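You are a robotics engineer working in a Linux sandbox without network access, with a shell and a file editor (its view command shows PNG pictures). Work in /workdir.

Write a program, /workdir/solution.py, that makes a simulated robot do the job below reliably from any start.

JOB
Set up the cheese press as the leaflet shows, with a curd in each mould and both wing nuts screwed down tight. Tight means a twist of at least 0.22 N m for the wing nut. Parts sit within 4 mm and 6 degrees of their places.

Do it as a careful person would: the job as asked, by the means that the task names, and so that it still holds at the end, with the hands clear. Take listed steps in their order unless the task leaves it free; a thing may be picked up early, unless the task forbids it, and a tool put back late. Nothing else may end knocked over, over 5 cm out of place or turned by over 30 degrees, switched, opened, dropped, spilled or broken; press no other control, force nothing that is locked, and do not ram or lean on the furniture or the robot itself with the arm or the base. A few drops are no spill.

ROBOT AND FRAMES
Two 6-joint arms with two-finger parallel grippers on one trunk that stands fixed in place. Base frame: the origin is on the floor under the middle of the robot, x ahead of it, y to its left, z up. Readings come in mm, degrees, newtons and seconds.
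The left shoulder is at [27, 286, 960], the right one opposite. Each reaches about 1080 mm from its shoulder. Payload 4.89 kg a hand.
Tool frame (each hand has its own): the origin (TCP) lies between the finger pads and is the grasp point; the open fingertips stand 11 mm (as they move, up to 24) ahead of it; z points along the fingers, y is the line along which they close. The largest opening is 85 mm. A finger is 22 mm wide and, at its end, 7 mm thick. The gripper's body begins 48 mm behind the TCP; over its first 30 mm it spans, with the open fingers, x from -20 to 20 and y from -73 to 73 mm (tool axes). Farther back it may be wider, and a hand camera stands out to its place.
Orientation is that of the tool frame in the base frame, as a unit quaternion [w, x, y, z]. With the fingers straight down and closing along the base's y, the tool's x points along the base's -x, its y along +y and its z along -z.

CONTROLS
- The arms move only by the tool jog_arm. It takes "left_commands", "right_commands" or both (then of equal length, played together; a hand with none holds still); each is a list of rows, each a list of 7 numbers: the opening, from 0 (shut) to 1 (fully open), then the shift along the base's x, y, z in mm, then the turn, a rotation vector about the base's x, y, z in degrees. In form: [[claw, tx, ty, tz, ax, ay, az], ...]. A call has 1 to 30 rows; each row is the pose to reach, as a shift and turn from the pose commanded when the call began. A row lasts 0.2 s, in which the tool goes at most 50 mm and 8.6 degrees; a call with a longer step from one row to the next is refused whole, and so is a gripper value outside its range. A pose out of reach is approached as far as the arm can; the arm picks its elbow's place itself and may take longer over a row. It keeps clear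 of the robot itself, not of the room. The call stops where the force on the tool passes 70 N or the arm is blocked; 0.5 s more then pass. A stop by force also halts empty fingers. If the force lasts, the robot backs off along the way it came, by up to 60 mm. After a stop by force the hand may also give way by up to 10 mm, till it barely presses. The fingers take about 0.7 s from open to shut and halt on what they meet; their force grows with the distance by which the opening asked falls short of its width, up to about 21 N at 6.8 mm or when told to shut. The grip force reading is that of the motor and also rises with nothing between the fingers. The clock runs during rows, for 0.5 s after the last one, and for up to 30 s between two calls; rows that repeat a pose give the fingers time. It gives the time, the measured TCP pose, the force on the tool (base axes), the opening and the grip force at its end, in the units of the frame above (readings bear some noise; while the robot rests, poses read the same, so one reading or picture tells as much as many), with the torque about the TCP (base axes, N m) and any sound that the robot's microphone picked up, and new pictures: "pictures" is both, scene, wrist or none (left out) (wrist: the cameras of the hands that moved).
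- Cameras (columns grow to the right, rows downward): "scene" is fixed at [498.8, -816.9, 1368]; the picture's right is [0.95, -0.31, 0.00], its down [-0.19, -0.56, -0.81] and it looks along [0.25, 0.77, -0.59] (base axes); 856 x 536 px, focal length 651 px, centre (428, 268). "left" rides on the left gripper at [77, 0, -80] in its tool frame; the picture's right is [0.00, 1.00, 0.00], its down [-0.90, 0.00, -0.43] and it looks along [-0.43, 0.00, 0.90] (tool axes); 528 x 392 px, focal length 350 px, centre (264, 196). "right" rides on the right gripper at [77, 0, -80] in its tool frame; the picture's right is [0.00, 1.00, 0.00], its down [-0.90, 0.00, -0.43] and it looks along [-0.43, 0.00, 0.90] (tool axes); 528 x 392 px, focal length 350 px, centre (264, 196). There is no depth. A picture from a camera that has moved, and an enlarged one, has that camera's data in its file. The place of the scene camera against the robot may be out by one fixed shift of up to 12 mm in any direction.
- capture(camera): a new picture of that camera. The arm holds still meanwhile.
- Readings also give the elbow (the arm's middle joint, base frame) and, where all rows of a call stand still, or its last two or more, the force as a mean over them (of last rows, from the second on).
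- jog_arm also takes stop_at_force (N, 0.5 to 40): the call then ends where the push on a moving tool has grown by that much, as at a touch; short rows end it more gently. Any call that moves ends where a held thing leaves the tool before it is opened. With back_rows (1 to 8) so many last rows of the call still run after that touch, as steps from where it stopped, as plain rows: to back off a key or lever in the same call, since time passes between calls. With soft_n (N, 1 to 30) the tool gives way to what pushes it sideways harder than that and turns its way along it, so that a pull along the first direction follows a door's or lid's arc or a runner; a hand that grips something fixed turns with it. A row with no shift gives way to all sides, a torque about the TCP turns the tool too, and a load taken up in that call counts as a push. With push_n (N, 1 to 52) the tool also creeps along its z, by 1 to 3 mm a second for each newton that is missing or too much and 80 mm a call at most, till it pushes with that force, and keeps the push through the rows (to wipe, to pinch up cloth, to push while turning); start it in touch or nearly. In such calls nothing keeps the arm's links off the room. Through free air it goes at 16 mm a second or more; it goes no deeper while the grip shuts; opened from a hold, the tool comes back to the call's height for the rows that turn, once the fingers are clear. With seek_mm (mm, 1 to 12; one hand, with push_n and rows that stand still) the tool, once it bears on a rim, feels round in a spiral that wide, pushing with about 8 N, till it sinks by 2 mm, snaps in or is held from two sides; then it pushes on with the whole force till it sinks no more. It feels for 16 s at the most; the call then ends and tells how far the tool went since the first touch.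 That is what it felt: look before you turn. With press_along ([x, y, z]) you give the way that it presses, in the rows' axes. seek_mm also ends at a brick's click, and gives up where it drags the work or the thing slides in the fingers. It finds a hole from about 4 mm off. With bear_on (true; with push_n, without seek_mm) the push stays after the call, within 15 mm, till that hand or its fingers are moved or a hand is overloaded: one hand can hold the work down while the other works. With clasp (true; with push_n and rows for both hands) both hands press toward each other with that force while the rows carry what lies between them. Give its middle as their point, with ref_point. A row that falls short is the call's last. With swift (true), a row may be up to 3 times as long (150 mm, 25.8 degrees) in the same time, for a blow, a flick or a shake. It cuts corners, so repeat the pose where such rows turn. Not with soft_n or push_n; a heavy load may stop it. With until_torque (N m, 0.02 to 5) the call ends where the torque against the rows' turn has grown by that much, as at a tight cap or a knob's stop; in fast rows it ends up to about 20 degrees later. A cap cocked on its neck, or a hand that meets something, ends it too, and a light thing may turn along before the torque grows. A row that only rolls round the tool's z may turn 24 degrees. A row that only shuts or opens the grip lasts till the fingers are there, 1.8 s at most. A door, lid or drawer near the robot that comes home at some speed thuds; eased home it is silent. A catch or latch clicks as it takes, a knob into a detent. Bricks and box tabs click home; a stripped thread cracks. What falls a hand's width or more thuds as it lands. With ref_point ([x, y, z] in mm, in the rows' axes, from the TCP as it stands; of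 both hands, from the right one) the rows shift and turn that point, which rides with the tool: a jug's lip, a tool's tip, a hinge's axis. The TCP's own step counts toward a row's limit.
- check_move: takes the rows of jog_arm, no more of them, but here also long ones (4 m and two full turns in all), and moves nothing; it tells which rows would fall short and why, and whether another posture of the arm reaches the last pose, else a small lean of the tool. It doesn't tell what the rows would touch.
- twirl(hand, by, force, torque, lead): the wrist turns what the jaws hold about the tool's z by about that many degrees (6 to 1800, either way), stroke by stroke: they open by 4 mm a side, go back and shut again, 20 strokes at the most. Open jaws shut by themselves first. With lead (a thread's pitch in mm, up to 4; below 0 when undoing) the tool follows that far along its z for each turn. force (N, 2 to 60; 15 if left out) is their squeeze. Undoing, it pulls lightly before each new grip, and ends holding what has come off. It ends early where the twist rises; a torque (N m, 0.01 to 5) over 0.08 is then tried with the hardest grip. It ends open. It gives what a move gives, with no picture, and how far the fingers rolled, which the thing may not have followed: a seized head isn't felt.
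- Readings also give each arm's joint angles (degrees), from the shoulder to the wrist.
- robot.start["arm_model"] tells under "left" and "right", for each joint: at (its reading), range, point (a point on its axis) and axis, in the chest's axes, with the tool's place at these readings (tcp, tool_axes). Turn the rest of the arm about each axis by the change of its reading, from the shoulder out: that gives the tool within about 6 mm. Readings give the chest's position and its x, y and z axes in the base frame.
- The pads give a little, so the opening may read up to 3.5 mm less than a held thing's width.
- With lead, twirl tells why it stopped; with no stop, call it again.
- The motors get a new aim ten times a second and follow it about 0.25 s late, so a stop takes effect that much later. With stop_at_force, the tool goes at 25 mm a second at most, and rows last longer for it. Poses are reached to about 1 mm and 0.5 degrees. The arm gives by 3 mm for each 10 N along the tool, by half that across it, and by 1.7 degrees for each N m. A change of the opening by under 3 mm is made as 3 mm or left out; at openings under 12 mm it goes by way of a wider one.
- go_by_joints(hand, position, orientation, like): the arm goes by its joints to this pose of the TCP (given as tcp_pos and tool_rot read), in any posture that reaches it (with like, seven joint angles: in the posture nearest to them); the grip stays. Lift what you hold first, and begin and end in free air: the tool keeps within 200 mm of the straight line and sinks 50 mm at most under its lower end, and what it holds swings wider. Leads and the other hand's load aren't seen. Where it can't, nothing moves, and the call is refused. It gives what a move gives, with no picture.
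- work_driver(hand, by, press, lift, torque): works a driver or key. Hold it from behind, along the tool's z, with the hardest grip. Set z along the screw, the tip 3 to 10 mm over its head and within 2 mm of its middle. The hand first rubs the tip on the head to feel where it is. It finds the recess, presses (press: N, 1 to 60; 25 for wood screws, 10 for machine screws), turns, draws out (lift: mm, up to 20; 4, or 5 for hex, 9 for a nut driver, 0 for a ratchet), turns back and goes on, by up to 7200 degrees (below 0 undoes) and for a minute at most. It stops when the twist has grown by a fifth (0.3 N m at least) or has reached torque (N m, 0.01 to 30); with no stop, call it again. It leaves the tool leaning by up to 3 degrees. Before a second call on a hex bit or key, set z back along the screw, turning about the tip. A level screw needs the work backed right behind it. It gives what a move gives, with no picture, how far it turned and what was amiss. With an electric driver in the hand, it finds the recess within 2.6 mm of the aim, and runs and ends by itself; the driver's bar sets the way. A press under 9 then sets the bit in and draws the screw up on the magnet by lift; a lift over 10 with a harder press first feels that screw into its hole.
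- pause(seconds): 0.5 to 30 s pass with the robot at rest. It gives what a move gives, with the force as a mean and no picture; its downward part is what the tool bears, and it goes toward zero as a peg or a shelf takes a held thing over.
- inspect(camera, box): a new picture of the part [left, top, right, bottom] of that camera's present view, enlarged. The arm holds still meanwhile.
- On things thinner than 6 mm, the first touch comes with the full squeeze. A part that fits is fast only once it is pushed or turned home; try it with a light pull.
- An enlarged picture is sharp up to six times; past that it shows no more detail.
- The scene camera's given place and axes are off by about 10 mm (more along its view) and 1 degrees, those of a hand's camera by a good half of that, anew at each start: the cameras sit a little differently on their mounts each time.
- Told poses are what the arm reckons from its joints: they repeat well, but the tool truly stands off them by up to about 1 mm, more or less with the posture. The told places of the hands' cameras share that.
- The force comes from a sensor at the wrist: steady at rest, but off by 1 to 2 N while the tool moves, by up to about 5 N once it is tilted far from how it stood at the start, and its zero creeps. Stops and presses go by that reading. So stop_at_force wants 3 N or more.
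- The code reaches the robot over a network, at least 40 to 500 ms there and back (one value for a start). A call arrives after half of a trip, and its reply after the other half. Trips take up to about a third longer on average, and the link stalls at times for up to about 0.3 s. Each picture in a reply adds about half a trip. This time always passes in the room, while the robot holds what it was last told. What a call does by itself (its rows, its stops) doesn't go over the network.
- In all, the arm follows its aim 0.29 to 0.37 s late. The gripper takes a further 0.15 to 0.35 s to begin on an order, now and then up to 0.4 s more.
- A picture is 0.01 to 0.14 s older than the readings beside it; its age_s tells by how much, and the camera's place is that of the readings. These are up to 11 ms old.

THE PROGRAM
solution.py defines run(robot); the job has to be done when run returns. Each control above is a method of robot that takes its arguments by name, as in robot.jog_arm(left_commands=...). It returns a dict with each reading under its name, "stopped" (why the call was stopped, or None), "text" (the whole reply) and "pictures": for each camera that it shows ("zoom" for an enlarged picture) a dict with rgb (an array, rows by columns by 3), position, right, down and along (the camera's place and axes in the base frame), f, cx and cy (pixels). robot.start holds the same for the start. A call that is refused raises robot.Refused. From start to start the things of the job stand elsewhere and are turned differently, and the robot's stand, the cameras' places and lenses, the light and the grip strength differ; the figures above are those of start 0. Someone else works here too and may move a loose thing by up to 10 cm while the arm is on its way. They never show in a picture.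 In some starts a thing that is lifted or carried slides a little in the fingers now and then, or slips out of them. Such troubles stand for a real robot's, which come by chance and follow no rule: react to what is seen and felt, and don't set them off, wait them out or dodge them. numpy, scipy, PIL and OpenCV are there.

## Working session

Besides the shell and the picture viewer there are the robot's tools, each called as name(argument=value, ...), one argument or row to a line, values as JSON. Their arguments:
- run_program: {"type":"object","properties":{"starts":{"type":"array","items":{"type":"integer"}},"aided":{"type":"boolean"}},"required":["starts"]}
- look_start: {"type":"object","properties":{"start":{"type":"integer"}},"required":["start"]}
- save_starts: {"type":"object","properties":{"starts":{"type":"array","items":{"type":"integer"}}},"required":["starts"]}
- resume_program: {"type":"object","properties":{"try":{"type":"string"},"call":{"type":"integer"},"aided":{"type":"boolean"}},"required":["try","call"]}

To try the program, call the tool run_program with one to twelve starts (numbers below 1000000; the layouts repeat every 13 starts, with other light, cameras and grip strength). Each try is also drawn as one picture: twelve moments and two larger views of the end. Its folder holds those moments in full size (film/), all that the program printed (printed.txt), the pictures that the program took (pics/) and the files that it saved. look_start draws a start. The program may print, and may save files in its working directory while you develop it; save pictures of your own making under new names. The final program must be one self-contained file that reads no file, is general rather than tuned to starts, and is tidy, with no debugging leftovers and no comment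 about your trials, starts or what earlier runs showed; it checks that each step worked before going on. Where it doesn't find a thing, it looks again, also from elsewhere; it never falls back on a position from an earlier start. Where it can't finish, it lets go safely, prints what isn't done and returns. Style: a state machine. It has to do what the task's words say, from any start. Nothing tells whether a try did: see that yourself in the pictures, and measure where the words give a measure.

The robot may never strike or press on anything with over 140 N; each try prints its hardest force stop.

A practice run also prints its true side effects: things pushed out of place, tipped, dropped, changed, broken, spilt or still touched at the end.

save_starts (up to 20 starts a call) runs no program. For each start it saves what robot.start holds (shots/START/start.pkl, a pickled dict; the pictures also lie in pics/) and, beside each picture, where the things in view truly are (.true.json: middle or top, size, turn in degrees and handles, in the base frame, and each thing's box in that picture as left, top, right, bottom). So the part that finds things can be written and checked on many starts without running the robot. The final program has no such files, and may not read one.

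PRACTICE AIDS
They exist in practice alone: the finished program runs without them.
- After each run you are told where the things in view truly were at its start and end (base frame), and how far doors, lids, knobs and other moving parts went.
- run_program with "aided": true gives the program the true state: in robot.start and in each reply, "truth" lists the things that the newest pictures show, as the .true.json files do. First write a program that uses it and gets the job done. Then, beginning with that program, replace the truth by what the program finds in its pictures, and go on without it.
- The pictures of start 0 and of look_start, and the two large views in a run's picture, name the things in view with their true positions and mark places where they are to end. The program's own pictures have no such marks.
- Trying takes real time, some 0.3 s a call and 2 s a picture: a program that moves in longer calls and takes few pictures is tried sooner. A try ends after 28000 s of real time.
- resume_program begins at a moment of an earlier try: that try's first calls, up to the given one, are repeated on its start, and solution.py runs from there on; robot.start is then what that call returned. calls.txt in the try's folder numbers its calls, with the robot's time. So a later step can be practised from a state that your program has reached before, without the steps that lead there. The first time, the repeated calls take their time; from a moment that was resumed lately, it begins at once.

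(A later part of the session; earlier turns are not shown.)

```bash
cd /workdir/dev; cat e_scene.py
```

```text
# ---------------------------------------------------------------- finding things

LEAST_SCORE = 0.42
NO_SHIFT = np.zeros((1, 3))
CLOSE_REACHES = (3.0, 2.0, 1.3, 0.8, 0.6)


def colour_vote(views, colour, points):
    """The share of the pictures that show the colour at each point, and how many show the point at all."""
    votes, seen = np.zeros((2, len(points)))
    for view in views:
        pixels = np.resize(view.project(points)[0], (len(points) // 500 + 1, 500, 2))
        free = sample(view.free(), pixels).ravel()[:len(points)]
        votes += free * sample(view.tint(colour), pixels).ravel()[:len(points)]
        seen += free
    return votes / np.maximum(seen, 1), seen


def rough_board(views, height):
    """The pose of the largest blue patch on a level at that height, its x along its length, or None."""
    xs, ys = np.arange(350.0, 1300, 4), np.arange(-750.0, 750, 4)
    blue = colour_vote(views, "blue", grid(xs, ys, [height]))[0].reshape(len(xs), len(ys)) > 0.5
    labels, count = ndimage.label(ndimage.binary_closing(ndimage.binary_opening(blue), iterations=12))
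    if not count:
        return None
    rows, columns = np.nonzero(labels == 1 + np.argmax(np.bincount(labels.ravel())[1:]))
    middle, size, angle = cv2.minAreaRect(np.float32(np.c_[xs[rows], ys[columns]]))
    if max(size) < BOARD_HALF[0]:
        return None
    return flat_pose(*middle, height - BOARD_THICKNESS, wrap(angle + 90 * (size[1] > size[0]) + 90, 180) - 90)


def best_match(shape, places, shifts, views, blur):
    """Of all shifts of all places, the pose at which the shape's edges match the pictures best."""
    scores = []
    for place in places:
        edges, seen = sum(view.edge_match(shape, place, shifts, blur) for view in views)
        scores.append(edges / (seen + 0.1))
    row, column = np.unravel_index(np.argmax(scores), np.shape(scores))
    return shifted(places[row], shifts[column])


def fit_in_hand(kind, view, held, width):
    """The fit of a thing between the fingers, and whether it has slid. The farther, the clearer that has to show,
    above all in a spring, whose coils look alike."""
    tool = view.tool
    forward = unit(np.cross(tool[:3, 1], -Z))
    axes = np.array([forward, tool[:3, 1], np.cross(forward, tool[:3, 1])]).T
    expected, pinch = tool @ held, apply(tool, (0, 0, pad_tip(width) - 7))
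    shifts, loose, fits = grid(np.arange(-9, 10, 1.5), [0], np.arange(-6, 19, 1.5)) @ axes.T, 5 if kind is NUT else 1.2, []
    for roll in (0, -3, 3, -6, 6) if kind is PAN else (0,):
        places = [turned_about(expected, axes @ (roll, pitch, 0), pinch) for pitch in np.arange(-24, 25, 8)]
        guess = best_match(kind.shape, places, shifts, [view], 1.2)
        fits.append(fit(kind.shape, guess, [view], (2, 0.7, 4, loose, 6, loose), CLOSE_REACHES[1:], (), axes))
    slid = max(fits, key=lambda result: result.support)
    still = fit(kind.shape, expected, [view], (0.4, 0.7, 1.5, loose, 2 * loose, loose), CLOSE_REACHES[1:], (), axes)
    way = np.linalg.norm(apply(slid.place, kind.middle) - apply(expected, kind.middle)) + kind.turned(expected, slid.place) / 2
    has_slid = slid.support > still.support + 0.07 + way * (0.02 if kind is SPRING else 0.002)
    return slid if has_slid else still, has_slid


def within(place, half, points):
    """Whether points lie over the rectangle of these half sizes round a level pose."""
    x, y = points[..., 0] - place[0, 3], points[..., 1] - place[1, 3]
    return (np.abs(x * place[0, 0] + y * place[1, 0]) < half[0]) & (np.abs(x * place[0, 1] + y * place[1, 1]) < half[1])


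class Scene:
    """The board, the leaflet and the loose things, as far as they are known. The board's y points away."""

    def __init__(self, board):
        self.board, self.things, self.front = Thing(BOARD, board), [], -np.inf

    @property
    def table(self):
        return self.board.place[2, 3]

    def all(self, kind):
        return [thing for thing in self.things if thing.kind is kind]

    def solids(self, leave_out=()):
        return [solid for thing in self.things if thing not in leave_out for solid in thing.solids()]

    def obstacles(self, leave_out=()):
        """All that a hand has to keep clear of."""
        table = block((-2000, 2000), (-2000, 2000), (-500, 0))
        slab = block(BOARD_HALF[0] * np.array([-1, 1]), BOARD_HALF[1] * np.array([-1, 1]), (0, BOARD_THICKNESS))
        return [table.moved(self.board.place), slab.moved(self.board.place)] + self.board.solids() + self.solids(leave_out)

    def ground(self, points, leave_out=None):
        """The height of the table, the board or the base under each point."""
        heights = self.table + BOARD_THICKNESS * within(self.board.place, BOARD_HALF - 1, points)
        for base in self.all(BASE):
            if base is not leave_out:
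                heights = np.where(within(base.place, BASE_HALF, points), base.place[2, 3] + BASE_TOP, heights)
        return heights

    def off_table(self, points):
        return apply(inverse(self.board.place), points)[..., 1] < self.front + 12

    def gap(self, kind, place, shifts=NO_SHIFT, leave_out=None):
        """How far a thing hovers over the ground, for each shift."""
        points = apply(place, kind.surface)
        points = points[points[:, 2] < points[:, 2].min() + BOARD_THICKNESS + 1]
        points = np.vstack([points[::1 + len(points) // 40], points[np.argmin(points[:, 2])]]) + shifts[:, None]
        return np.min(points[..., 2] - self.ground(points, leave_out), axis=1)

    def let_settle(self, thing, fall=0.0):
        """Tips a thing into the nearest of the ways in which it rests, and onto the ground if that is within fall."""
        place, outline = thing.place, apply(thing.place, thing.kind.hull)
        excess = min((tilt(place) - lean for lean, _ in [(0, 0), *thing.kind.lying]), key=abs)
        place = turned_about(place, excess * unit(np.cross(place[:3, 2], Z)), outline[np.argmin(outline[:, 2])])
        gap = self.gap(thing.kind, place, leave_out=thing)[0]
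        thing.place = shifted(place, -gap * Z) if fall and gap < fall else place

    def set_top_outward(self, thing):
        """Of a lying thing whose ends look alike, the top is the end away from the board that it tipped off."""
        if thing.kind.reversible and tilt(thing.place) > 60:
            across, axis = (apply(inverse(self.board.place), p)[:2] for p in (thing.middle, thing.middle + thing.place[:3, 2]))
            if np.max(np.abs(axis) - BOARD_HALF) < np.max(np.abs(across) - BOARD_HALF):
                thing.place = turned_about(thing.place, 180 * thing.place[:3, 0], thing.middle)

    def tiles(self, kind, views, size, margin):
        """The middles of those squares, up to margin beyond the board, where the pictures show the thing's colour."""
        xs, ys = (np.arange(-half, half, size) for half in BOARD_HALF + margin)
        inner = (np.arange(8) + 0.5) * size / 8
        points = apply(self.board.place, (grid(xs, ys, [0])[:, None] + grid(inner, inner, [0])).reshape(-1, 3))
        points[:, 2] = self.ground(points) + min(kind.middle[2], BASE_TOP)
        votes, seen = colour_vote(views, kind.colour, points)
        tinted = (votes > 0.45) & (seen > 1.5) & ~self.off_table(points)
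        for thing in self.things:
            tinted &= ~thing.covers(points)
        return points.reshape(-1, 64, 3).mean(1)[tinted.reshape(-1, 64).any(1)]

    def guesses(self, kind, views, middle, size, thorough):
        """Scores and poses of the likeliest ways in which the thing may rest in one square."""
        pixels = [view.project(middle)[0] for view in views]
        order = np.argsort([np.linalg.norm((p - v.centre) / v.size) for p, v in zip(pixels, views)])
        views = [views[k] for k in order if sample(views[k].free(), [[pixels[k]]]) > 0.5][:4]
        inner = ((np.arange(12) + 0.5) / 12 - 0.5) * size
        level = grid(inner, inner, [0]) @ self.board.place[:3, :3].T
        on_board = apply(inverse(self.board.place), middle)[:2]
        at_edge = np.abs(np.abs(on_board) - BOARD_HALF) < kind.radius + size / 2
        outward, out = (np.sign(on_board)[:, None] * self.board.place[:3, :2].T)[at_edge], []
        for rotation in kind.rests(outward, thorough) if views else ():
            place = pose(rotation, middle - rotation @ kind.middle)
            shifts = level - np.outer(self.gap(kind, place, level) - RAIL_HEIGHT * kind.bar, Z)
            place, shifts = shifted(place, shifts.mean(0)), shifts - shifts.mean(0)
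            tint, seen = sum(view.colour_match(kind.shape, kind.colour, place, shifts) for view in views)
            tint /= seen + 2
            likely = tint > 0.4
            if likely.any():
                edges, seen = sum(view.edge_match(kind.shape, place, shifts[likely], kind.blur) for view in views)
                scores = tint[likely] * edges / np.maximum(seen + 0.3, 1.5)
                out.append((scores.max(), shifted(place, shifts[likely][np.argmax(scores)])))
        return sorted(out, key=lambda guess: -guess[0])[:4]

    def refine(self, kind, guess, views, reaches, slack, leave_out=(), axes=np.eye(3)):
        """The thing fitted from a guess, scored by how much of its outline and its colour the pictures show."""
        middle = apply(guess, kind.middle)
        views = [view for view in views if view.inside(view.project(middle)[0], -view.size[0] / 5)]
        blockers = self.solids(leave_out)
        result = fit(kind.shape, guess, views, slack, reaches, blockers, axes)
        tint, seen = sum((view.colour_match(kind.shape, kind.colour, result.place, NO_SHIFT, blockers)[:, 0]
                          for view in views), np.zeros(2))
        sight = min(1.0, result.count / (0.3 * len(kind.shape.points)))
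        support = result.support * min(1.0, result.count / 25)
        score = result.support * sight * np.sqrt(min(tint / (seen + 1) / kind.density, 1))
        return Thing(kind, result.place, score, support)

    def refit(self, thing, views, slack=None, spread=12.0):
        """A known thing fitted anew, from where it was and from the best match up to spread away."""
        kind, steps = thing.kind, np.linspace(-spread, spread, 17)
        if slack is None:
            slack = (6, 6, 0.7, 0.1, 0.1, 8) if tilt(thing.place) < 1 else (6, 6, 2, 5, 5, 8)
        turns = [0] if kind.round else np.arange(-90, 90, 9) if kind is NUT else np.arange(-4, 5) * kind.yaw_step * spread / 50
        places = [thing.place @ pose(turn(angle * Z)) for angle in turns]
        guess = best_match(kind.shape, places, grid(steps, steps, [0]), views, min(kind.blur, spread / 4 + 0.5))
        old, new = (self.refine(kind, place, views, CLOSE_REACHES, slack, [thing]) for place in (thing.place, guess))
        return new if new.score > 1.04 * old.score else old

    def measure(self, thing, views, slack=None, spread=12.0):
        """Corrects the place of a known thing. Returns whether the pictures show it."""
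        seen = self.refit(thing, views, slack, spread)
        if seen.score > LEAST_SCORE:
            thing.place = seen.place
        return seen.score > LEAST_SCORE

    def is_free(self, thing):
        """Whether the thing is clear of all others that are known."""
        inside = apply(thing.place, thing.kind.middle + 0.7 * (thing.kind.hull - thing.kind.middle))
        return all(np.mean(other.encloses(inside)) < 0.15 for other in self.things if other is not thing)

    def search(self, kind, views, wanted, margin, thorough=False):
        """Adds up to so many things of a kind that the pictures show and that are not yet known."""
        size = 20 * kind.blur
        tiles = self.tiles(kind, views, size, margin)
        guesses = sorted((guess for tile in tiles for guess in self.guesses(kind, views, tile, size, thorough)),
                         key=lambda guess: -guess[0])
        tried, fits = [], []
        for score, place in guesses:
            guess = Thing(kind, place)
            if sum(np.linalg.norm(guess.middle - other) < 15 for other in tried) < 4 and self.is_free(guess):
                tried.append(guess.middle)
                level = tilt(place) < 1
                fits.append(self.refine(kind, place, views, kind.blur * np.array([1.6, 1.2, 0.8, 0.6, 0.4]),
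                                        (10, 10, 6, 0.1, 0.1, 15) if level else (10, 10, 4, 6, 6, 15)))
                fits[-1].score *= (1.0 if level else 0.95) * (0.65 if self.off_table(fits[-1].middle) else 1.0)
                if len(fits) >= 4 + 4 * wanted:
                    break
        found = []
        for thing in sorted(fits, key=lambda t: -t.score):
            if len(found) < wanted and thing.score > LEAST_SCORE and self.is_free(thing):
                self.set_top_outward(thing)
                found.append(thing)
                self.things.append(thing)
        return found

    def settle(self, views):
        """Finds the base, and with it the cameras' mounts, the board, the table's top and edge, and the leaflet."""
        found = self.search(BASE, views, 1, 0)
        if not found:
            return False
        adjust(views, found, (5, 4, 3, 2, 1.5, 1))
        place = shifted(self.board.place, (found[0].place[2, 3] - BOARD_THICKNESS - self.table) * Z)
        self.board.place = fit(BOARD.shape, place, views, (20, 20, 0.01, 0.01, 0.01, 5), (12, 8, 5, 3, 2), self.solids()).place
        xs, ys = np.arange(-300, 300, 10), -BOARD_HALF[1] - np.arange(10, 300, 5)
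        wood = colour_vote(views, "wood", apply(self.board.place, grid(xs, ys, [0])))[0].reshape(len(xs), -1).mean(0)
        self.front = ys[np.argmax(np.cumsum(wood - 0.6))]
        behind = self.board.place @ pose(position=(0, BOARD_HALF[1] + 140, 0))
        shifts = grid(np.arange(-250, 251, 8), np.arange(-60, 150, 6), [0]) @ behind[:3, :3].T
        edges, seen = sum(view.edge_match(LEAFLET.shape, behind, shifts, LEAFLET.blur) for view in views)
        tint, skin = sum(view.colour_match(LEAFLET.shape, LEAFLET.colour, behind, shifts) for view in views)
        guess = shifted(behind, shifts[np.argmax(edges / (seen + 0.3) * tint / (skin + 2))])
        self.things.append(self.refine(LEAFLET, guess, views, (10, 8, 6, 4, 2), (20, 20, 0.01, 0.01, 0.01, 5)))
        return True
```

```bash
cd /workdir/dev; cat f_plan.py g_arm.py
```

```text
# ---------------------------------------------------------------- planning

LINK_RADIUS = 68.0
BACK_OFF = 45.0
ROUTE_MARGIN = 20.0
TALLEST_PART = 75.0
DRAG_LENGTH = 25.0
TIPPING_OPENING = 24.0


class Trouble(Exception):
    """A step did not work out."""


def lean_of(tools):
    return 180 - tilt(tools)


def backed(tools, by):
    return shifted(tools, -by * tools[..., :3, 2])


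def lowest_point(tools, balls):
    return np.min(apply(tools, balls[:, :3])[..., 2] - balls[:, 3], axis=-1)


def clearance(arm, tools, balls, solids):
    """For each tool pose, the least gap between the solids and the balls and links that ride with it, up to 40."""
    centres = np.concatenate([apply(tools, balls[:, :3]), arm.kinematics.solve(tools)[2]], axis=1)
    radii = np.r_[balls[:, 3], np.full(centres.shape[1] - len(balls), LINK_RADIUS)]
    out = np.full(len(tools), 40.0)
    for solid in solids:
        near = solid.distance(tools[:, :3, 3])[:, None] - np.linalg.norm(centres[:1] - tools[0, :3, 3], axis=2) - radii
        some = near.min(0) < 40
        if some.any():
            out = np.minimum(out, np.min(solid.distance(centres[:, some]) - radii[some], axis=1))
    return out


def rate(arm, tools, others, balls, solids):
    """What it costs to have the hand at each of the tools, inf where it can't be there or at the poses in others."""
    spare = np.min([arm.kinematics.spare(t) for t in [tools] + others], axis=0)
    gap = np.where(spare > 4, 40.0, -1.0)
    for poses in [tools] + others:
        left = gap > 0
        if left.any():
            gap[left] = np.minimum(gap[left], clearance(arm, poses[left], balls, solids))
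    return np.where(gap > 0, np.maximum(30 - spare, 0) / 15 + np.maximum(6 - gap, 0) / 6, np.inf)


class Grasp:
    """One way to take a thing: the tool pose, the thing's pose in the tool frame, and the fingers' openings."""

    def __init__(self, arm, tool, held, width, opening, cost, family):
        self.arm, self.tool, self.held, self.as_taken = arm, tool, held, held
        self.width, self.opening, self.cost, self.family = width, opening, cost, family
        self.at_ground, self.release = family[0] == "wing tips", None

    @property
    def holds(self):
        arm = self.arm
        return arm.width > max(self.width - 6, 3) and (arm.squeeze > 1.2 or arm.width > arm.asked + 0.6)

    @property
    def rights_it(self):
        """Whether the thing is let go on its foot."""
        return tilt(self.release @ self.held) < 45

    @property
    def balls(self):
        return hand_balls(self.opening, self.width)


def pinch_options(thing, pinch):
    """Tool poses for a pinch, also a little askew, with the held poses, costs and family of each, and the width."""
    spin, option, askew = grid(range(len(thing.kind.spins)), range(len(pinch.tools)), (0, -6, 6, -12, 12)).T
    option = option.astype(int)
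    local = thing.kind.spins[spin.astype(int)] @ pinch.tools[option]
    point = pose(position=apply(inverse(pinch.tools[option]), pinch.point))
    tools = thing.place @ local @ point @ pose(turn(askew[:, None] * X)) @ inverse(point)
    costs = pinch.costs[option] + np.abs(askew) / 3 + np.abs(tools[:, 2, 1]) * 3
    return tools, inverse(local), costs, option, pinch.width


def wing_tip_options(scene, nut):
    """The same for a nut that rests on both its wing tips: the jaws shut level, just over the ground."""
    upper_face = 1.6 * np.sign(nut.place[2, 1])
    tips = apply(nut.place, [(x, upper_face, z) for x in (-WING_SPAN / 2, WING_SPAN / 2) for z in (16, 18)])
    width = np.linalg.norm((tips[2] - tips[0])[:2]) + 0.5
    side, lean, aside = grid((-90, 90), np.arange(-50, 51, 5), np.arange(-9, 10, 1.5)).T
    tools = hand_pose(apply(nut.place, (0, 0, 18)), heading(nut.place[:3, 0]) + side)
    tools = tools @ pose(turn(lean[:, None] * Y)) @ pose(position=aside[:, None] * X - pad_tip(width) * Z)
    tools = shifted(tools, (scene.ground(tips).max() + 0.2 - lowest_point(tools, hand_balls(width)))[:, None] * Z)
    on_pad = apply(inverse(tools), tips)
    margin = np.minimum(pad_tip(width) - on_pad[..., 2], 10.5 - np.abs(on_pad[..., 0])).min(1)
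    costs = np.where(margin > 0.8, 2 * np.maximum(4 - margin, 0) + np.abs(aside) / 10, np.inf)
    return tools, inverse(tools) @ nut.place, costs, lean + 4 * side, width


def grasps(scene, arm, thing):
    """The cheapest feasible grasp of each family; grasps of one family hold the thing alike."""
    batches = {number: pinch_options(thing, pinch) for number, pinch in enumerate(thing.kind.pinches)}
    if thing.kind is NUT and 108 < tilt(thing.place) < 135 and abs(thing.place[2, 0]) < 0.2:
        batches["wing tips"] = wing_tip_options(scene, thing)
    others, own, best = scene.obstacles([thing]), thing.solids(), {}
    for name, (tools, helds, costs, families, width) in batches.items():
        likely = (lean_of(tools) < 66) & (np.abs(tools[:, 2, 1]) < 0.55) & np.isfinite(costs)
        tools, helds, costs, families = tools[likely], helds[likely], costs[likely], families[likely]
        for room, extra in ((7.0, 0.0), (3.5, 1.5)) if likely.any() else ():
            opening = width + 2 * room
            balls, way_in = hand_balls(opening, width), [backed(tools, d) for d in (15, 30, BACK_OFF)]
            ways = way_in + [shifted(tools, 40 * Z), shifted(way_in[2], 50 * Z)]
            total = costs + extra + lean_of(tools) / 25 + rate(arm, tools, ways, balls, others)
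            for k in np.argsort(total)[:np.isfinite(total).sum()]:
                family = name, families[k]
                if family not in best or total[k] < best[family].cost:
                    if clearance(arm, tools[k:k + 1], balls, own)[0] > 0:
                        best[family] = Grasp(arm, tools[k], helds[k], width, opening, total[k], family)
    return list(best.values())


def best_placing(scene, grasp, thing, goals, costs=0.0, rise=25.0, most_lean=66.0, floor=-np.inf, most_drop=10.0):
    """The cheapest of the goals for a held thing, as cost and tool pose. The fingertips stay above floor, even if
    the thing has to drop a little."""
    tools = goals @ inverse(grasp.held)
    lowest = apply(tools, grasp.balls[:, :3])[..., 2].min(1)
    drop = np.maximum(floor - lowest, 0)
    likely = (lean_of(tools) < most_lean) & (drop < most_drop)
    if not likely.any():
        return np.inf, None
    tools, costs = shifted(tools, np.outer(drop, Z))[likely], (costs + 5 * drop / most_drop)[likely]
    ways = [shifted(tools, h * Z) for h in (rise / 2, rise + 5)] + [backed(tools, d) for d in (20, BACK_OFF)]
    total = costs + lean_of(tools) / 20 + rate(grasp.arm, tools, ways, grasp.balls, scene.obstacles([thing]))
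    return total.min(), tools[np.argmin(total)]


def free_spots(scene, arms, thing, reserved):
    """A few places on the board with room round them, with their costs."""
    kind = thing.kind
    xs, ys = (np.arange(-half, half + 1, 15.0) for half in BOARD_HALF - min(kind.radius, 40) - 12)
    spots = apply(scene.board.place, grid(xs, ys, [BOARD_THICKNESS]))
    room = np.min([solid.distance(spots + h * Z) for h in (5, 25)
                   for solid in scene.solids([thing]) + scene.board.solids() + reserved], axis=0) - kind.radius
    reach = np.min([arm.kinematics.spare(arm.facing(spots + 100 * Z)) for arm in arms], axis=0)
    costs = np.maximum(70 - room, 0) / 15 + np.linalg.norm(spots - thing.middle, axis=1) / 150 + np.maximum(60 - reach, 0) / 20
    costs[(room < 12) | (reach < 0)] = np.inf
    chosen = []
    while len(chosen) < 6 and np.isfinite(costs.min()):
        chosen.append((spots[np.argmin(costs)], costs.min()))
        costs[np.linalg.norm(spots - chosen[-1][0], axis=1) < 40] = np.inf
    return chosen


def ways_to_set_down(kind, grasp):
    """The turns in which a held thing may be let go, with their costs. Upright or nearly so is best."""
    closing = unit(grasp.held[1, :3] * (1, 1, 0))
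    steepest = 32 if kind is NUT else 24 if kind.tumbled else 8
    ways = [(turn(pitch * closing), abs(pitch) / 8) for pitch in range(-steepest, steepest + 1, 8)]
    if kind is NUT:
        ways += [(turn(pitch * X) @ turn(roll * Z), 20 + abs(abs(roll) - 22) / 10) for pitch in (-90, 90)
                 for roll in (0, -22, 22, -50, 50)]
    elif kind.tumbled:
        ways += [(turn(pitch * closing), 12.0) for pitch in (-90, 90)]
    return ways


def best_setting_down(scene, grasp, thing, spots):
    """Where and how to put a held thing on the board, as cost and tool pose."""
    kind, goals, costs = thing.kind, [], []
    for rotation, way_cost in ways_to_set_down(kind, grasp):
        if lean_of(pose(rotation) @ inverse(grasp.held)) > 66:
            continue
        rotations = turn(np.arange(0.0, 360, 20)[:, None] * Z) @ rotation
        lift = -np.min(kind.hull @ rotation[2])
        for spot, spot_cost in spots:
            goals.append(pose(rotations, spot + lift * Z - (rotations @ kind.middle) * (1, 1, 0)))
            costs.append(spot_cost + way_cost + 2 * rotations[:, :, 2] @ unit(spot - grasp.arm.kinematics.root))
    if not goals:
        return np.inf, None
    floor = scene.table + BOARD_THICKNESS + 0.9 if kind is NUT else -np.inf
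    return best_placing(scene, grasp, thing, np.concatenate(goals), np.concatenate(costs), floor=floor)


def room_for_turning(arm, points):
    """Solids that take in an arm whose upright hand turns right round at each of the points."""
    at = lambda point, solid: solid.moved(pose(position=point))
    hands = [at(point, rod(*size)) for point in points for size in ((70, -40, 300), (130, 30, 150))]
    return hands + [at(point, rod(90, -90, 90)) for point in arm.kinematics.solve(arm.facing(points))[2].reshape(-1, 3)]


def touching_poses(arm, spots, leans, solids, way=np.zeros(3)):
    """Tool poses with the shut fingers just over one of the spots, and what each costs if it then moves by way."""
    spot, yaw, side, lean = grid(range(len(spots)), np.arange(0, 360, 45), np.arange(0, 360, 30), leans).T
    spots, balls = spots[spot.astype(int)], hand_balls(0)
    tools = backed(hand_pose(spots, yaw, lean[:, None] * bearing(side)), pad_tip(0))
    tools = shifted(tools, (spots[:, 2] + 6 - lowest_point(tools, balls))[:, None] * Z)
    ways = [shifted(tools, way), backed(tools, BACK_OFF), shifted(backed(tools, BACK_OFF), 50 * Z)]
    return tools, rate(arm, tools, ways, balls, solids) + lean / 50


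def pressing_pose(scene, arm, keep_out):
    """A tool pose from which the shut fingers can bear on the base where it lies on the board, or None."""
    base = scene.all(BASE)[0]
    spots = apply(base.place, grid((-95, -50, 0, 50, 95), (-52, 52), [BASE_TOP]))
    tools, costs = touching_poses(arm, spots, (25, 40, 55), scene.obstacles())
    tips = apply(tools, pad_tip(0) * Z)
    costs += np.abs(apply(inverse(base.place), tips)[:, 0]) / 100
    left = np.isfinite(costs) & within(scene.board.place, BOARD_HALF - 5, tips)
    gaps = np.zeros(len(tools))
    if left.any():
        gaps[left] = clearance(arm, tools[left], hand_balls(0), keep_out)
    costs += np.where(gaps > 0, (40 - gaps) / 20, np.inf)
    return tools[np.argmin(costs)] if np.isfinite(costs.min()) else None


def plan_drag(scene, arm, thing):
    """A tool pose from which the shut fingers can bear on a thing, and the way along which it gets more room."""
    kind, outline = thing.kind, apply(thing.place, thing.kind.hull)
    spots = thing.middle + DRAG_LENGTH * bearing(np.arange(0, 360, 15))
    levels, rings = scene.ground(spots), scene.ground(spots[:, None] + (kind.radius + 12) * bearing(np.arange(0, 360, 10)))
    room = np.min([solid.distance(spots) for solid in scene.solids([thing]) + scene.board.solids()], axis=0) - kind.radius
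    costs = 10 * np.mean(rings != levels[:, None], axis=1) + np.maximum(40 - room, 0) / 8
    costs += np.maximum(30 - arm.kinematics.spare(arm.facing(spots + 60 * Z)), 0) / 40
    costs[levels > outline[:, 2].min() + 5] = np.inf
    way = spots[np.argmin(costs)] - thing.middle
    top = np.r_[apply(thing.place, (0, 0, 7) if kind is NUT else kind.middle)[:2], outline[:, 2].max()]
    tools, costs = touching_poses(arm, top[None], (0, 15, 30, 45), scene.obstacles([thing]), way - 7 * Z)
    if not np.isfinite(costs.min()):
        raise Trouble(f"no way to take the {kind.name}")
    return tools[np.argmin(costs)], way


def on_wing_tips(scene, nut):
    """The pose that a nut which lies on its hub takes when its wings are pressed to the ground."""
    axis = unit(nut.place[:3, 2] * (1, 1, 0))
    across = np.cross(Z, axis)
    pivot = apply(nut.place, (0, 0, 11.5)) + 6 * nut.place[2, 0] * np.sign(nut.place[:3, 0] @ across) * across
    pivot[2] = scene.ground(pivot)
    return turned_about(pose(np.array([across, Z, axis]).T, pivot + 9.3 * Z - 11.5 * axis), 30 * across, pivot)


def plan_tipping(scene, arm, nut):
    """Cost and tool pose for holding the wings of such a nut down, the fingers on both sides of its hub."""
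    tipped = on_wing_tips(scene, nut)
    axis, on_wings = unit(tipped[:3, 2] * (1, 1, 0)), apply(tipped, (0, 1.7, 18))
    side, lean = grid((-90, 90), np.arange(-10, 51, 10)).T
    tools = hand_pose(on_wings, heading(tipped[:3, 0]) + side, -lean[:, None] * tipped[:3, 0])
    tools = shifted(backed(tools, pad_tip(TIPPING_OPENING)), 11 * turn(-lean[:, None] * tipped[:3, 0]) @ axis)
    ways = [shifted(tools, 12 * Z - 4.5 * axis), shifted(tools, 50 * Z), backed(tools, BACK_OFF)]
    costs = rate(arm, tools, ways, hand_balls(TIPPING_OPENING), scene.obstacles([nut])) + np.abs(lean - 10) / 25
    if np.ptp(scene.ground(apply(tipped, grid((-25, 0, 25), [0], (6, 30))))) > 1:
        costs += np.inf
    return costs.min(), tools[np.argmin(costs)]


def route(scene, arm, goal, balls, leave_out=(), step=35.0):
    """Tool poses that lead to goal: up, across no higher than what lies on the way demands, and down."""
    line = np.concatenate([arm.tool[None], arm.kinematics.between(arm.tool, goal, 15)])
    lifts = np.arange(0.0, max(scene.table + 400 - line[:, 2, 3].min(), 60), 15)
    ladder = shifted(np.repeat(line[:, None], len(lifts), 1), lifts[:, None] * Z).reshape(-1, 4, 4)
    for _ in range(3):
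        short = np.maximum(3 + arm.kinematics.overreach(ladder), 0)
        ladder = shifted(ladder, -short[:, None] * unit((ladder[:, :3, 3] - arm.kinematics.root) * (1, 1, 0)))
    gaps = clearance(arm, ladder, balls, scene.obstacles(leave_out)).reshape(len(line), -1)
    ladder = ladder.reshape(len(line), -1, 4, 4)
    under_way = np.minimum(apart(line, line[0]), apart(line, goal)) > 60
    over_parts = lowest_point(ladder[under_way], balls) - scene.table - TALLEST_PART
    gaps[under_way] = np.minimum(gaps[under_way], over_parts + ROUTE_MARGIN)
    tight = gaps < np.minimum(ROUTE_MARGIN, gaps[:, -1:] - 0.1)
    if gaps[:, -1].min() < 8:
        raise Trouble("no way to get the hand there")
    needed = np.where(tight.any(1), len(lifts) - np.argmax(tight[:, ::-1], axis=1), 0)
    heights = ndimage.maximum_filter1d(np.where(needed > 0, line[:, 2, 3] + lifts[needed], 0), 5, mode="nearest")
    heights = np.minimum(np.maximum.accumulate(heights), np.maximum.accumulate(heights[::-1])[::-1])
    for k in np.r_[1:len(line), len(line) - 2:-1:-1]:
        heights[k] = max(heights[k], heights[max(k - 1, 0):k + 2].max() - 20)
    rungs = np.clip(np.ceil((heights - line[:, 2, 3] - 0.01) / 15), 0, len(lifts) - 1).astype(int)
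    legs = [np.concatenate([line[:1], ladder[0, :rungs[0] + 1]]), ladder[np.arange(len(line)), rungs],
            np.concatenate([ladder[-1, rungs[-1]::-1], goal[None]])]
    rows = [thinned(arm, leg, step) for leg in legs if len(leg) > 2 or np.ptp(leg, axis=0).max() > 1e-6]
    return np.concatenate([np.concatenate([leg, leg[-1:]]) for leg in rows])[:-1]


def thinned(arm, poses, step):
    """The same way in rows that the arm accepts: short steps are merged where it runs straight, long ones split."""
    rows, last, angle = [], poses[0], min(step / 3, 8.0)
    for k in range(1, len(poses)):
        ahead = poses[min(k + 1, len(poses) - 1)]
        legs = poses[k, :3, 3] - last[:3, 3], ahead[:3, 3] - poses[k, :3, 3]
        swing = np.linalg.norm(turn_vector(ahead[:3, :3] @ last[:3, :3].T))
        bends = np.linalg.norm(legs[0]) + np.linalg.norm(legs[1]) > np.linalg.norm(sum(legs)) + 2
        if k == len(poses) - 1 or np.linalg.norm(sum(legs)) > step or swing > angle - 0.5 or bends:
            rows.append(arm.kinematics.between(last, poses[k], step, angle))
            last = poses[k]
    return np.concatenate(rows)


def viewpoint(scene, arm, target, distance, unlike=()):
    """A tool pose from which the camera sees the target, from another side than the directions in unlike."""
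    yaw, lean, extra = grid(np.arange(0, 360, 20), (0, 10, 20, 30), (0, 50, 100)).T
    outward = unit((target - arm.kinematics.root) * (1, 1, 0))
    tools = hand_pose((0, 0, 0), yaw, lean[:, None] * np.cross(outward, Z))
    sight = tools[:, :3, :3] @ MOUNT[:3, 2]
    tools = shifted(tools, target - apply(tools, MOUNT[:3, 3]) - (distance + extra[:, None]) * sight)
    balls = hand_balls(85) + (0, 0, 0, 15)
    swing = np.abs(arm.kinematics.solve(tools)[1] - arm.kinematics.solve(arm.tool)[1])
    costs = rate(arm, tools, [], balls, scene.obstacles()) + lean / 30 + extra / 50 + swing / 120
    for other in unlike:
        costs += np.maximum(45 - np.degrees(np.arccos(np.clip(sight @ other, -1, 1))), 0) / 6
    for k in np.argsort(costs)[:min(np.isfinite(costs).sum(), 30)]:
        front = target - 45 * sight[k]
        costs[k] += 4 * hidden(front[None], apply(tools[k], MOUNT[:3, 3]), scene.solids(), 5.0)[0]
    return costs.min(), tools[np.argmin(costs)]


def base_sites(scene, post_arm, pocket_arm):
    """Poses for the base, its present one first, and for each the cost: inf where the arms can't work on it."""
    x, y, yaw = grid(np.arange(-160, 161, 10), np.arange(-120, 61, 10), np.arange(-60, 61, 15)).T
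    places = scene.board.place @ pose(turn(yaw[:, None] * Z), np.c_[x, y, np.full(len(x), BOARD_THICKNESS)])
    base = scene.all(BASE)[0]
    places = np.concatenate([base.place[None], places])
    reach = lambda arm, x, z: np.min([arm.kinematics.spare(arm.facing(apply(places, (k * x, 0, z)))) for k in (-1, 1)], axis=0)
    posts, pockets = reach(post_arm, POST_X, POST_TOP + 50), reach(pocket_arm, POCKET_X, 150)
    corners = apply(inverse(scene.board.place) @ places, grid(BASE_HALF[0] * np.array([-1, 1]), BASE_HALF[1] * np.array([-1, 1]), [0]))
    overhang = np.maximum(np.abs(corners[..., :2]) - BOARD_HALF, 0).max((1, 2))
    costs = np.maximum(40 - posts, 0) / 10 + np.maximum(25 - pockets, 0) / 15 + overhang / 10 + apart(places, base.place) / 150
    return places, np.where((posts > 8) & (pockets > -25) & (overhang < 35), costs, np.inf)


def gaps_to_base(places, points):
    """For each pose of the base, the least level gap between its slab and the points."""
    beyond = np.abs(apply(inverse(places), points)[..., :2]) - BASE_HALF
    return np.linalg.norm(np.maximum(beyond, 0), axis=2).min(1)


# ---------------------------------------------------------------- an arm

FULL_OPENING = 85.0


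class Arm:
    """One arm with its gripper and camera."""

    def __init__(self, robot, side):
        self.robot, self.side, self.sign = robot, side, 1 if side == "left" else -1
        self.kinematics, self.camera = Kinematics(robot.start, side), Camera()
        self.home = hand_pose(self.kinematics.root + (360, self.sign * 10, 130))
        self.asked = FULL_OPENING
        self.lens = robot.start["pictures"][side]
        self.note(robot.start)

    def note(self, reply):
        w, x, y, z = reply[self.side + "_tool_rot"]
        self.tool = pose(Rotation.from_quat([x, y, z, w]).as_matrix(), reply[self.side + "_tcp_pos"])
        self.width, self.squeeze = reply[self.side + "_width"], reply[self.side + "_finger_force"]
        self.force, self.torque = np.array(reply[self.side + "_ft_force"]), np.array(reply[self.side + "_wrist_torque"])

    def facing(self, points):
        """Upright tool poses at the points, with the wrist in the middle of its range."""
        return hand_pose(points, heading(points - self.kinematics.root))

    def play(self, poses, **options):
        """Moves through the poses. Returns why that ended early, or None."""
        for first in range(0, len(poses), 30):
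            part = poses[first:first + 30]
            rows = np.c_[np.full(len(part), self.asked / FULL_OPENING), part[:, :3, 3] - self.tool[:3, 3],
                         turn_vector(part[:, :3, :3] @ self.tool[:3, :3].T)]
            reply = self.robot.jog_arm(**{self.side + "_commands": rows.round(3).tolist()}, **options)
            self.note(reply)
            if reply["stopped"]:
                return reply["stopped"]
        return None

    @property
    def parked(self):
        return self.miss(self.home) < 20

    def miss(self, goal):
        """How far the tool is from a pose, a degree counting as 2 mm."""
        return np.linalg.norm(np.r_[goal[:3, 3] - self.tool[:3, 3], 2 * turn_vector(goal[:3, :3] @ self.tool[:3, :3].T)])

    def follow(self, poses):
        """Moves through free air and makes sure that the tool arrives."""
        goal = poses[-1]
        stopped = self.play(np.concatenate([poses, goal[None]]))
        if not stopped and self.miss(goal) > 2.5:
            stopped = self.play(self.kinematics.between(self.tool, goal, 10))
        if stopped or self.miss(goal) > 8:
            raise Trouble(f"the {self.side} hand did not arrive ({stopped})")

    def move(self, goal, step=15.0):
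        self.follow(self.kinematics.between(self.tool, goal, step))

    def feel(self, goal, force, slow=5.0):
        """Moves straight to goal, the last stretch slowly, until it meets that force. Returns the way left, or None."""
        way = goal[:3, 3] - self.tool[:3, 3]
        near = shifted(goal, -unit(way) * min(slow, np.linalg.norm(way)))
        poses = np.concatenate([self.kinematics.between(self.tool, near, 4.5), self.kinematics.between(near, goal, 1.2)])
        if self.play(poses, stop_at_force=force):
            return float((goal[:3, 3] - self.tool[:3, 3]) @ unit(way))
        return None

    def press(self, poses, force, **options):
        """Moves through the poses while it bears down with that force."""
        self.play(poses, push_n=force, press_along=[0, 0, -1], **options)

    def wrist_roll(self, tool=None):
        return float(self.kinematics.solve(self.tool if tool is None else tool)[1])

    def roll(self, angle, rate, sink=0.0, **options):
        """Turns the upright hand about its own axis, clockwise from above, sinking as it goes."""
        count = int(np.ceil(abs(angle) / rate))
        share = np.arange(1, count + 1)[:, None] / max(count, 1)
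        return self.play(shifted(self.tool @ pose(turn(share * angle * Z)), -share * sink * Z), **options) if count else None

    def set_fingers(self, opening):
        self.asked = float(np.clip(opening, 0, FULL_OPENING))
        self.play(self.tool[None])

    def grip_softly(self, width):
        """Shuts the fingers on a soft thing, a little farther each time, until they just hold it."""
        for bite in (2.0, 2.7, 3.4):
            self.set_fingers(width + 5)
            self.set_fingers(width - bite)
            if self.squeeze > 2.3:
                break

    def look(self):
        return View(self.robot.capture(camera=self.side)["pictures"][self.side], self.camera, self.width)

    def zoom(self, points, border=12.0):
        """An enlarged picture that holds the points."""
        local = apply(inverse(self.tool @ MOUNT @ self.camera.fix), points)
        depth, middle = np.maximum(local[:, 2:], 20), np.array([self.lens["cx"], self.lens["cy"]])
        pixels, pad = middle + self.lens["f"] * local[:, :2] / depth, self.lens["f"] * border / depth
        low, high = np.clip((pixels - pad).min(0), 0, 2 * middle - 60), np.clip((pixels + pad).max(0), 60, 2 * middle)
        box = np.r_[low, np.maximum(high, low + 40)]
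        reply = self.robot.inspect(camera=self.side, box=[int(round(v)) for v in box])
        return View(reply["pictures"]["zoom"], self.camera, self.width)
```

```bash
cd /workdir/dev; sed -n 1,380p h_job.py
```

```text
# ---------------------------------------------------------------- the job

LIKELY_HEIGHT = 742.0
BAR_TOP, PITCH, SNUG, TIGHT = 174.0, 1.25, 0.12, 0.35
WING_OPENING, FORK_OPENING, FORK_PLAY = WING_SPAN + 14, 22.0, 25.0
MOST_ROLL, HOLDING_FORCE, DRAGGING_FORCE = 155.0, 20.0, 4.0
MOST_STEPS, MOST_HANDLINGS, MOST_REVIEWS, MOST_TROUBLES, MOST_STROKES = 900, 60, 14, 25, 100
# Where a part that sticks on its way in is tried next: along and across the camera's view.
PECKS = ((0, 0), (1.3, 0), (-1.3, 0), (0, 1.3), (0, -1.3), (2.6, 0), (-2.6, 0))


class Seat:
    """A place in the press: its kind of part, x and height on the base, how far the part sinks past the rim, how far
    the hand may lean, and from how high the part finds its own way down."""

    def __init__(self, kind, x, z, depth, most_lean, free_fall=4.0):
        self.kind, self.x, self.z, self.depth, self.most_lean, self.free_fall = kind, x, z, depth, most_lean, free_fall
        self.on_post, self.thing, self.snug, self.tight = z + depth == POST_TOP, None, False, False


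def seats_in_order():
    pockets, posts = (-POCKET_X, POCKET_X), (-POST_X, POST_X)
    return ([Seat(PAN, 0, 28, 5, 42, 2.25)] + [Seat(MOULD, x, 32, 13, 22) for x in pockets]
            + [Seat(CURD, x, 32, 58, 22, 15) for x in pockets] + [Seat(FOLLOWER, x, 80, 10, 32) for x in pockets]
            + [Seat(WOODEN_BAR, 0, 118, 76, 15)] + [Seat(SPRING, x, 132, 62, 22, 42) for x in posts]
            + [Seat(RED_BAR, 0, 162, 32, 15)] + [Seat(NUT, x, 182, 12, 22) for x in posts])


class Job:
    """The state machine. Each state is a method that returns the next one."""

    def __init__(self, robot):
        self.robot, self.arms = robot, [Arm(robot, "left"), Arm(robot, "right")]
        self.scene, self.seats = None, seats_in_order()
        self.thing = self.seat = self.site = self.grasp = self.taken_from = self.last_seen = None
        self.worker = self.holder = None
        self.arm, self.views, self.failed = self.arms[0], [], []
        self.steps = self.handlings = self.drags = self.losses = self.reviews = 0
        self.troubles = self.mishaps = self.strokes = 0

    def run(self):
        state = self.survey
        while state:
            self.steps += 1
            try:
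                state = self.finish() if self.steps == MOST_STEPS else state()
            except (Trouble, self.robot.Refused) as trouble:
                print("Trouble:", trouble)
                self.troubles += 1
                state = self.recover if self.troubles < MOST_TROUBLES and self.steps < MOST_STEPS else self.finish
                if self.troubles > MOST_TROUBLES + 2:
                    state = self.report

    @property
    def base(self):
        return self.scene.all(BASE)[0]

    def placed(self):
        return [seat.thing for seat in self.seats if seat.thing]

    def loose(self, *kinds):
        return [thing for thing in self.scene.things if thing.kind in kinds and thing not in self.placed()]

    def nearest_arm(self, things):
        middle = np.mean([thing.middle for thing in things], axis=0)
        return min(self.arms, key=lambda arm: np.linalg.norm(middle - arm.kinematics.root))

    # -------------------------------------------------------------- moving and looking

    def park(self, arm):
        if not arm.parked:
            arm.follow(route(self.scene, arm, arm.home, swept_hand(arm.width), step=45))

    def travel(self, arm, goal, opening=FULL_OPENING):
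        """Takes a hand to a pose, with what it holds, after the other one has got out of the way."""
        if not self.holder:
            self.park(self.arms[arm is self.arms[0]])
        self.arm = arm
        if self.grasp:
            balls = np.vstack([hand_balls(self.grasp.width), self.thing.kind.balls(self.grasp.held)])
            arm.follow(route(self.scene, arm, goal, balls, [self.thing], 6 if self.thing.kind is BASE else 25))
        else:
            arm.asked = opening
            arm.follow(route(self.scene, arm, goal, swept_hand(max(opening, arm.width)), step=45))

    def overview(self, arm, target, yaw, lean=0.0):
        """A picture of the target from high above, the hand leaning outward as far as its reach demands."""
        outward = np.cross(unit((target - arm.kinematics.root) * (1, 1, 0)), Z)
        tools = hand_pose((0, 0, 0), yaw, np.arange(lean, 45, 3)[:, None] * outward)
        cameras = tools @ MOUNT
        tools = shifted(tools, target - cameras[:, :3, 3] - 400 * cameras[:, :3, 2])
        tools[:, 2, 3] = np.maximum(tools[:, 2, 3], target[2] + 270)
        goal = tools[np.argmax(np.minimum(arm.kinematics.spare(tools), 10))]
        if self.scene:
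            self.travel(arm, goal)
        else:
            arm.move(goal, 45)
        return arm.look()

    def sweep(self, turn_by=0.0):
        """Pictures of the whole board and what is round it."""
        views = []
        for arm in sorted(self.arms, key=lambda arm: arm.parked):
            for x, y, yaw, lean in ((270, -40, 0, 0), (290, 60, -80, 10), (40, 90, -85, 15), (20, -30, 0, 0),
                                    (60, 20, 65, 10), (270, 50, 80, 10)):
                target = apply(self.scene.board.place, (-arm.sign * x, y, BOARD_THICKNESS))
                views.append(self.overview(arm, target, arm.sign * yaw + turn_by, lean))
        return views

    def close_look(self, thing, unlike=(), border=20.0):
        """An enlarged picture of a thing by the better placed camera, from another side than the views in unlike."""
        sights = [view.place[:3, 2] for view in unlike]
        options = [(*viewpoint(self.scene, arm, thing.middle, 270, sights), arm) for arm in self.arms]
        near = self.nearest_arm([thing])
        cost, tool, arm = min(options, key=lambda o: o[0] + 2 * (o[2] is not near) + 1.5 * o[2].parked)
        if not np.isfinite(cost):
            raise Trouble(f"no view of the {thing.kind.name}")
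        self.travel(arm, tool)
        return arm.zoom(apply(thing.place, thing.kind.hull), border)

    def move_press(self, place):
        """Notes that the base stands at place, and with it all that is fitted."""
        change = place @ inverse(self.base.place)
        self.base.place = place
        for thing in self.placed():
            thing.place = change @ thing.place

    def find_missing(self, views):
        """Searches for the parts that are not known, first where and as they are likely to lie."""
        searches = [(kind, 130 * (kind is not WOODEN_BAR), False) for kind in PARTS] + [(kind, 130, True) for kind in PARTS]
        for kind, margin, thorough in searches:
            wanted = kind.count - len(self.scene.all(kind))
            if wanted:
                self.scene.search(kind, views, wanted, margin, thorough)

    # -------------------------------------------------------------- states: finding and choosing

    def survey(self):
        """Finds the board and the base, calibrates the hand cameras, and finds the parts."""
        self.scene, views = None, []
        for arm in self.arms:
            target = np.array([790, arm.sign * 260, LIKELY_HEIGHT])
            own = [self.overview(arm, target, arm.sign * yaw + 10 * self.troubles) for yaw in (-30, 30)]
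            arm.camera.balance(own)
            views += own
            if arm is self.arms[0]:
                arm.move(arm.home, 45)
        board = rough_board(views, LIKELY_HEIGHT)
        if board is None:
            raise Trouble("the board is not in sight")
        self.scene = Scene(board)
        views += self.sweep()
        for arm in self.arms:
            own = [view for view in views if view.camera is arm.camera]
            arm.camera.balance(own)
            calibrate_on_fingers(arm.camera, own)
        self.scene.board.place = rough_board(views, LIKELY_HEIGHT)
        if not self.scene.settle(views):
            raise Trouble("the base is not in sight")
        self.find_missing(views)
        return self.choose

    def review(self):
        """Looks everything over again, each time from elsewhere, and with care where a thing was last seen."""
        self.reviews += 1
        views = self.sweep((0, 25, -25)[self.reviews % 3])
        if self.last_seen:
            arm, spot = self.nearest_arm([self.last_seen]), np.r_[self.last_seen.middle[:2], LIKELY_HEIGHT]
            views += [self.overview(arm, spot, heading(spot - arm.kinematics.root) + yaw) for yaw in (-75, 0, 75)]
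        places = [self.base.place] + [thing.place for thing in Scene(self.scene.board.place).search(BASE, views, 1, 60)]
        fits = []
        for place in places:
            self.move_press(max(place @ BASE.spins, key=lambda spun: spun[:3, 0] @ places[0][:3, 0]))
            fits.append(self.scene.refit(self.base, views, (6, 6, 0.3, 0.02, 0.02, 4)))
        self.move_press(max(fits, key=lambda base: base.support).place)
        self.scene.things = [thing for thing in self.scene.things if thing not in self.loose(*PARTS)]
        self.find_missing(views)
        return self.choose

    def choose(self):
        """Picks the next thing to move: the base and what is in its way, then the parts in the leaflet's order."""
        self.thing = self.seat = self.site = None
        self.mishaps = 0
        empty = [seat for seat in self.seats if not seat.thing]
        if not empty:
            return self.hold_base
        if any(len(self.scene.all(kind)) < kind.count for kind in PARTS) and self.reviews < 2:
            return self.review
        if self.handlings > MOST_HANDLINGS:
            return self.finish
        if not self.loose(empty[0].kind):
            return self.review if self.reviews < MOST_REVIEWS else self.finish
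        if len(empty) == len(self.seats):
            self.thing = self.plan_site()
        if not self.thing:
            candidates = self.loose(empty[0].kind)
            self.thing = min(candidates, key=lambda t: tilt(t.place) + np.linalg.norm(t.middle - self.base.middle) / 10)
            root = self.nearest_arm(candidates).kinematics.root
            self.seat = max((seat for seat in empty if seat.kind is empty[0].kind),
                            key=lambda seat: np.linalg.norm(apply(self.base.place, (seat.x, 0, 0)) - root))
        return self.locate

    def plan_site(self):
        """Chooses where the base is to stand. Returns what has to be moved for that, or None."""
        loose = self.loose(*PARTS)
        post_arm, pocket_arm = (self.nearest_arm(self.scene.all(kind) or loose) for kind in (NUT, MOULD))
        places, costs = base_sites(self.scene, post_arm, pocket_arm)
        if np.isfinite(costs[0]):
            return None
        places, costs = places[np.isfinite(costs)], costs[np.isfinite(costs)]
        gaps = np.array([gaps_to_base(places, thing.kind.balls(thing.place)[:, :3]) for thing in loose])
        costs += np.sum(np.maximum(45 - gaps, 0) / 15 + 20 * (gaps < 10), axis=0)
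        costs += 100 * (gaps_to_base(places, apply(self.scene.board.place, BOARD.surface)) < 10)
        best = np.argmin(costs)
        self.site = places[best]
        return loose[np.argmin(gaps[:, best])] if gaps[:, best].min() < 10 else self.base

    def locate(self):
        """Takes a close look at the thing, and a second one if it doesn't stand level."""
        self.views = [self.close_look(self.thing)]
        if tilt(self.thing.place) > 1:
            self.views.append(self.close_look(self.thing, self.views))
        if not self.scene.measure(self.thing, self.views):
            return self.lose_track
        if tilt(self.thing.place) < 3:
            self.scene.let_settle(self.thing)
        return self.take

    def lose_track(self):
        print(f"The {self.thing.kind.name} is not where it was.")
        self.last_seen = self.thing
        self.losses += 1
        return self.review if self.thing.kind is BASE or self.losses % 4 == 0 else self.look_nearby

    def look_nearby(self):
        """Searches for the thing round the place where it was, from three sides."""
        thing, views = self.thing, []
        for _ in range(3):
            views.append(self.close_look(thing, views, 110))
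        self.scene.things.remove(thing)
        return self.choose if self.scene.search(thing.kind, views, 1, 200, True) else self.review

    # -------------------------------------------------------------- states: taking and setting down

    def goal(self, seat):
        """Where a part belongs, and the part that it sits in, if any, each as last seen."""
        host = {MOULD: PAN, CURD: MOULD, FOLLOWER: MOULD}.get(seat.kind)
        goal = self.base.place @ pose(position=(seat.x, 0, seat.z))
        for other in self.seats:
            if other.kind is host and other.x in (0, seat.x):
                offset = other.thing.place[:3, 3] - apply(self.base.place, (other.x, 0, 0))
                return shifted(goal, offset * (1, 1, 0)), other.thing
        return goal, None

    def rim(self, seat):
        return self.base.place[2, 3] + seat.z + seat.depth

    def final_placing(self, grasp):
        """Cost and tool pose for putting the thing straight where it belongs."""
        kind, seat = self.thing.kind, self.seat
        if kind is BASE:
            return best_placing(self.scene, grasp, self.thing, self.site @ kind.spins, most_lean=20)
        if not seat:
            return np.inf, None
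        spins = MOULD.spins if kind is NUT else kind.spins
        floor = self.rim(seat) + 2.5 if kind is CURD else -np.inf
        return best_placing(self.scene, grasp, self.thing, self.goal(seat)[0] @ spins, 0.0, seat.depth + 15,
                            seat.most_lean, floor, 40)

    def spots(self, arms):
        reserved = [] if self.site is None else Thing(BASE, self.site).solids()
        return free_spots(self.scene, arms, self.thing, reserved)

    def plan_grasp(self):
        """The best grasp that takes the thing to its place or, failing that, to a better one on the board, or None."""
        options = [grasp for arm in self.arms for grasp in grasps(self.scene, arm, self.thing)]
        for grasp in options:
            grasp.cost += 1.5 * grasp.arm.parked + 1.5 * self.failed.count((self.thing.kind, grasp.family))
        options.sort(key=lambda grasp: grasp.cost)
        spots = {arm: self.spots([arm]) for arm in self.arms}
        for placing in (self.final_placing, lambda g: best_setting_down(self.scene, g, self.thing, spots[g.arm])):
            best, least = None, np.inf
            for grasp in options:
                cost, grasp.release = placing(grasp) if grasp.cost < least else (np.inf, None)
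                if grasp.cost + cost < least:
                    best, least = grasp, grasp.cost + cost
            if best:
                return best
        return None

    def worth_tipping(self):
        """Whether the thing is a nut on its hub that can be tipped onto its wings, and from there be stood up."""
        nut, place = self.thing, self.thing.place
        if nut.kind is not NUT or abs(tilt(place) - 90) > 18 or abs(place[2, 0]) > 0.5:
            return False
        if all(np.isinf(plan_tipping(self.scene, arm, nut)[0]) for arm in self.arms):
            return False
        nut.place = on_wing_tips(self.scene, nut)
        grasp = self.plan_grasp()
        nut.place = place
        return bool(grasp and grasp.rights_it)

    def last_look(self, arm, tool, opening):
        """Brings the hand before the thing and measures it again. If it has moved, returns the state for that."""
        thing, before = self.thing, self.thing.place
        self.travel(arm, backed(tool, BACK_OFF), opening)
        view = arm.zoom(apply(thing.place, thing.kind.hull))
        now = self.scene.refit(thing, [view])
        if now.score < 0.35:
            return self.lose_track
        if np.linalg.norm(now.middle - thing.middle) > 4:
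            thing.place = now.place
            return self.locate
        self.views = [old for old in self.views if old.camera is arm.camera] + [view]
        self.scene.measure(thing, self.views)
        return self.take if thing.kind.turned(before, thing.place) > 4 else None

    def take(self):
        """Grips the thing and lifts it."""
        self.handlings += 1
        thing, grasp = self.thing, self.plan_grasp()
        if not (grasp and grasp.rights_it) and self.worth_tipping():
            return self.tip_over
        if not grasp:
            return self.drag
        arm, before = grasp.arm, thing.middle
        instead = self.last_look(arm, grasp.tool, grasp.opening)
        if instead:
            return instead
        tool = shifted(grasp.tool, (thing.middle - before) * (1, 1, not grasp.at_ground))
        if not self.grip(grasp, tool):
            print(f"The fingers did not get the {thing.kind.name}.")
            self.failed.append((thing.kind, grasp.family))
            arm.set_fingers(grasp.opening)
            arm.move(backed(arm.tool, BACK_OFF))
            self.mishaps += 1
            return self.locate if self.mishaps < 2 else self.lose_track
        self.grasp, self.taken_from = grasp, thing.place
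        if grasp.at_ground:
            return self.stand_up
        arm.move(shifted(arm.tool, (15 if thing.kind is BASE else 25) * Z), 6)
        return self.carry

    def drag(self):
        """Draws a small thing that can't be gripped where it lies to a place with more room."""
        thing, arm = self.thing, self.nearest_arm([self.thing])
        self.drags += 1
        if thing.kind.radius > 40:
            raise Trouble(f"no way to take the {thing.kind.name}")
        tool, way = plan_drag(self.scene, arm, thing)
        self.travel(arm, backed(tool, BACK_OFF), 0)
        arm.move(tool)
        if arm.feel(shifted(tool, -14 * Z), 3, 14) is not None:
            arm.press(arm.kinematics.between(arm.tool, shifted(arm.tool, way), 2.5), DRAGGING_FORCE)
            thing.place = shifted(thing.place, way)
        arm.move(shifted(arm.tool, 30 * Z))
        self.last_seen = thing
        return self.look_nearby

    def tip_over(self):
        """Presses the wings of a lying nut to the ground. It stays so, and then their tips are easy to grip."""
        nut = self.thing
        plans = [(*plan_tipping(self.scene, arm, nut), arm) for arm in self.arms]
        _, tool, arm = min(plans, key=lambda plan: plan[0] + 1.5 * plan[2].parked)
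        before = nut.middle
        instead = self.last_look(arm, tool, TIPPING_OPENING)
        if instead:
            return instead
        tool = shifted(tool, (nut.middle - before) * (1, 1, 0))
        start = shifted(tool, 6 * Z - 4.5 * unit(nut.place[:3, 2] * (1, 1, 0)))
        arm.move(shifted(start, 15 * Z))
        if arm.feel(start, 4, 10) is None and arm.feel(tool, 3, 8) is None:
            arm.feel(shifted(tool, -2.5 * Z), 3)
        arm.move(shifted(arm.tool, 30 * Z), 6)
        nut.place = on_wing_tips(self.scene, nut)
        return self.look_nearby

    def stand_up(self):
```

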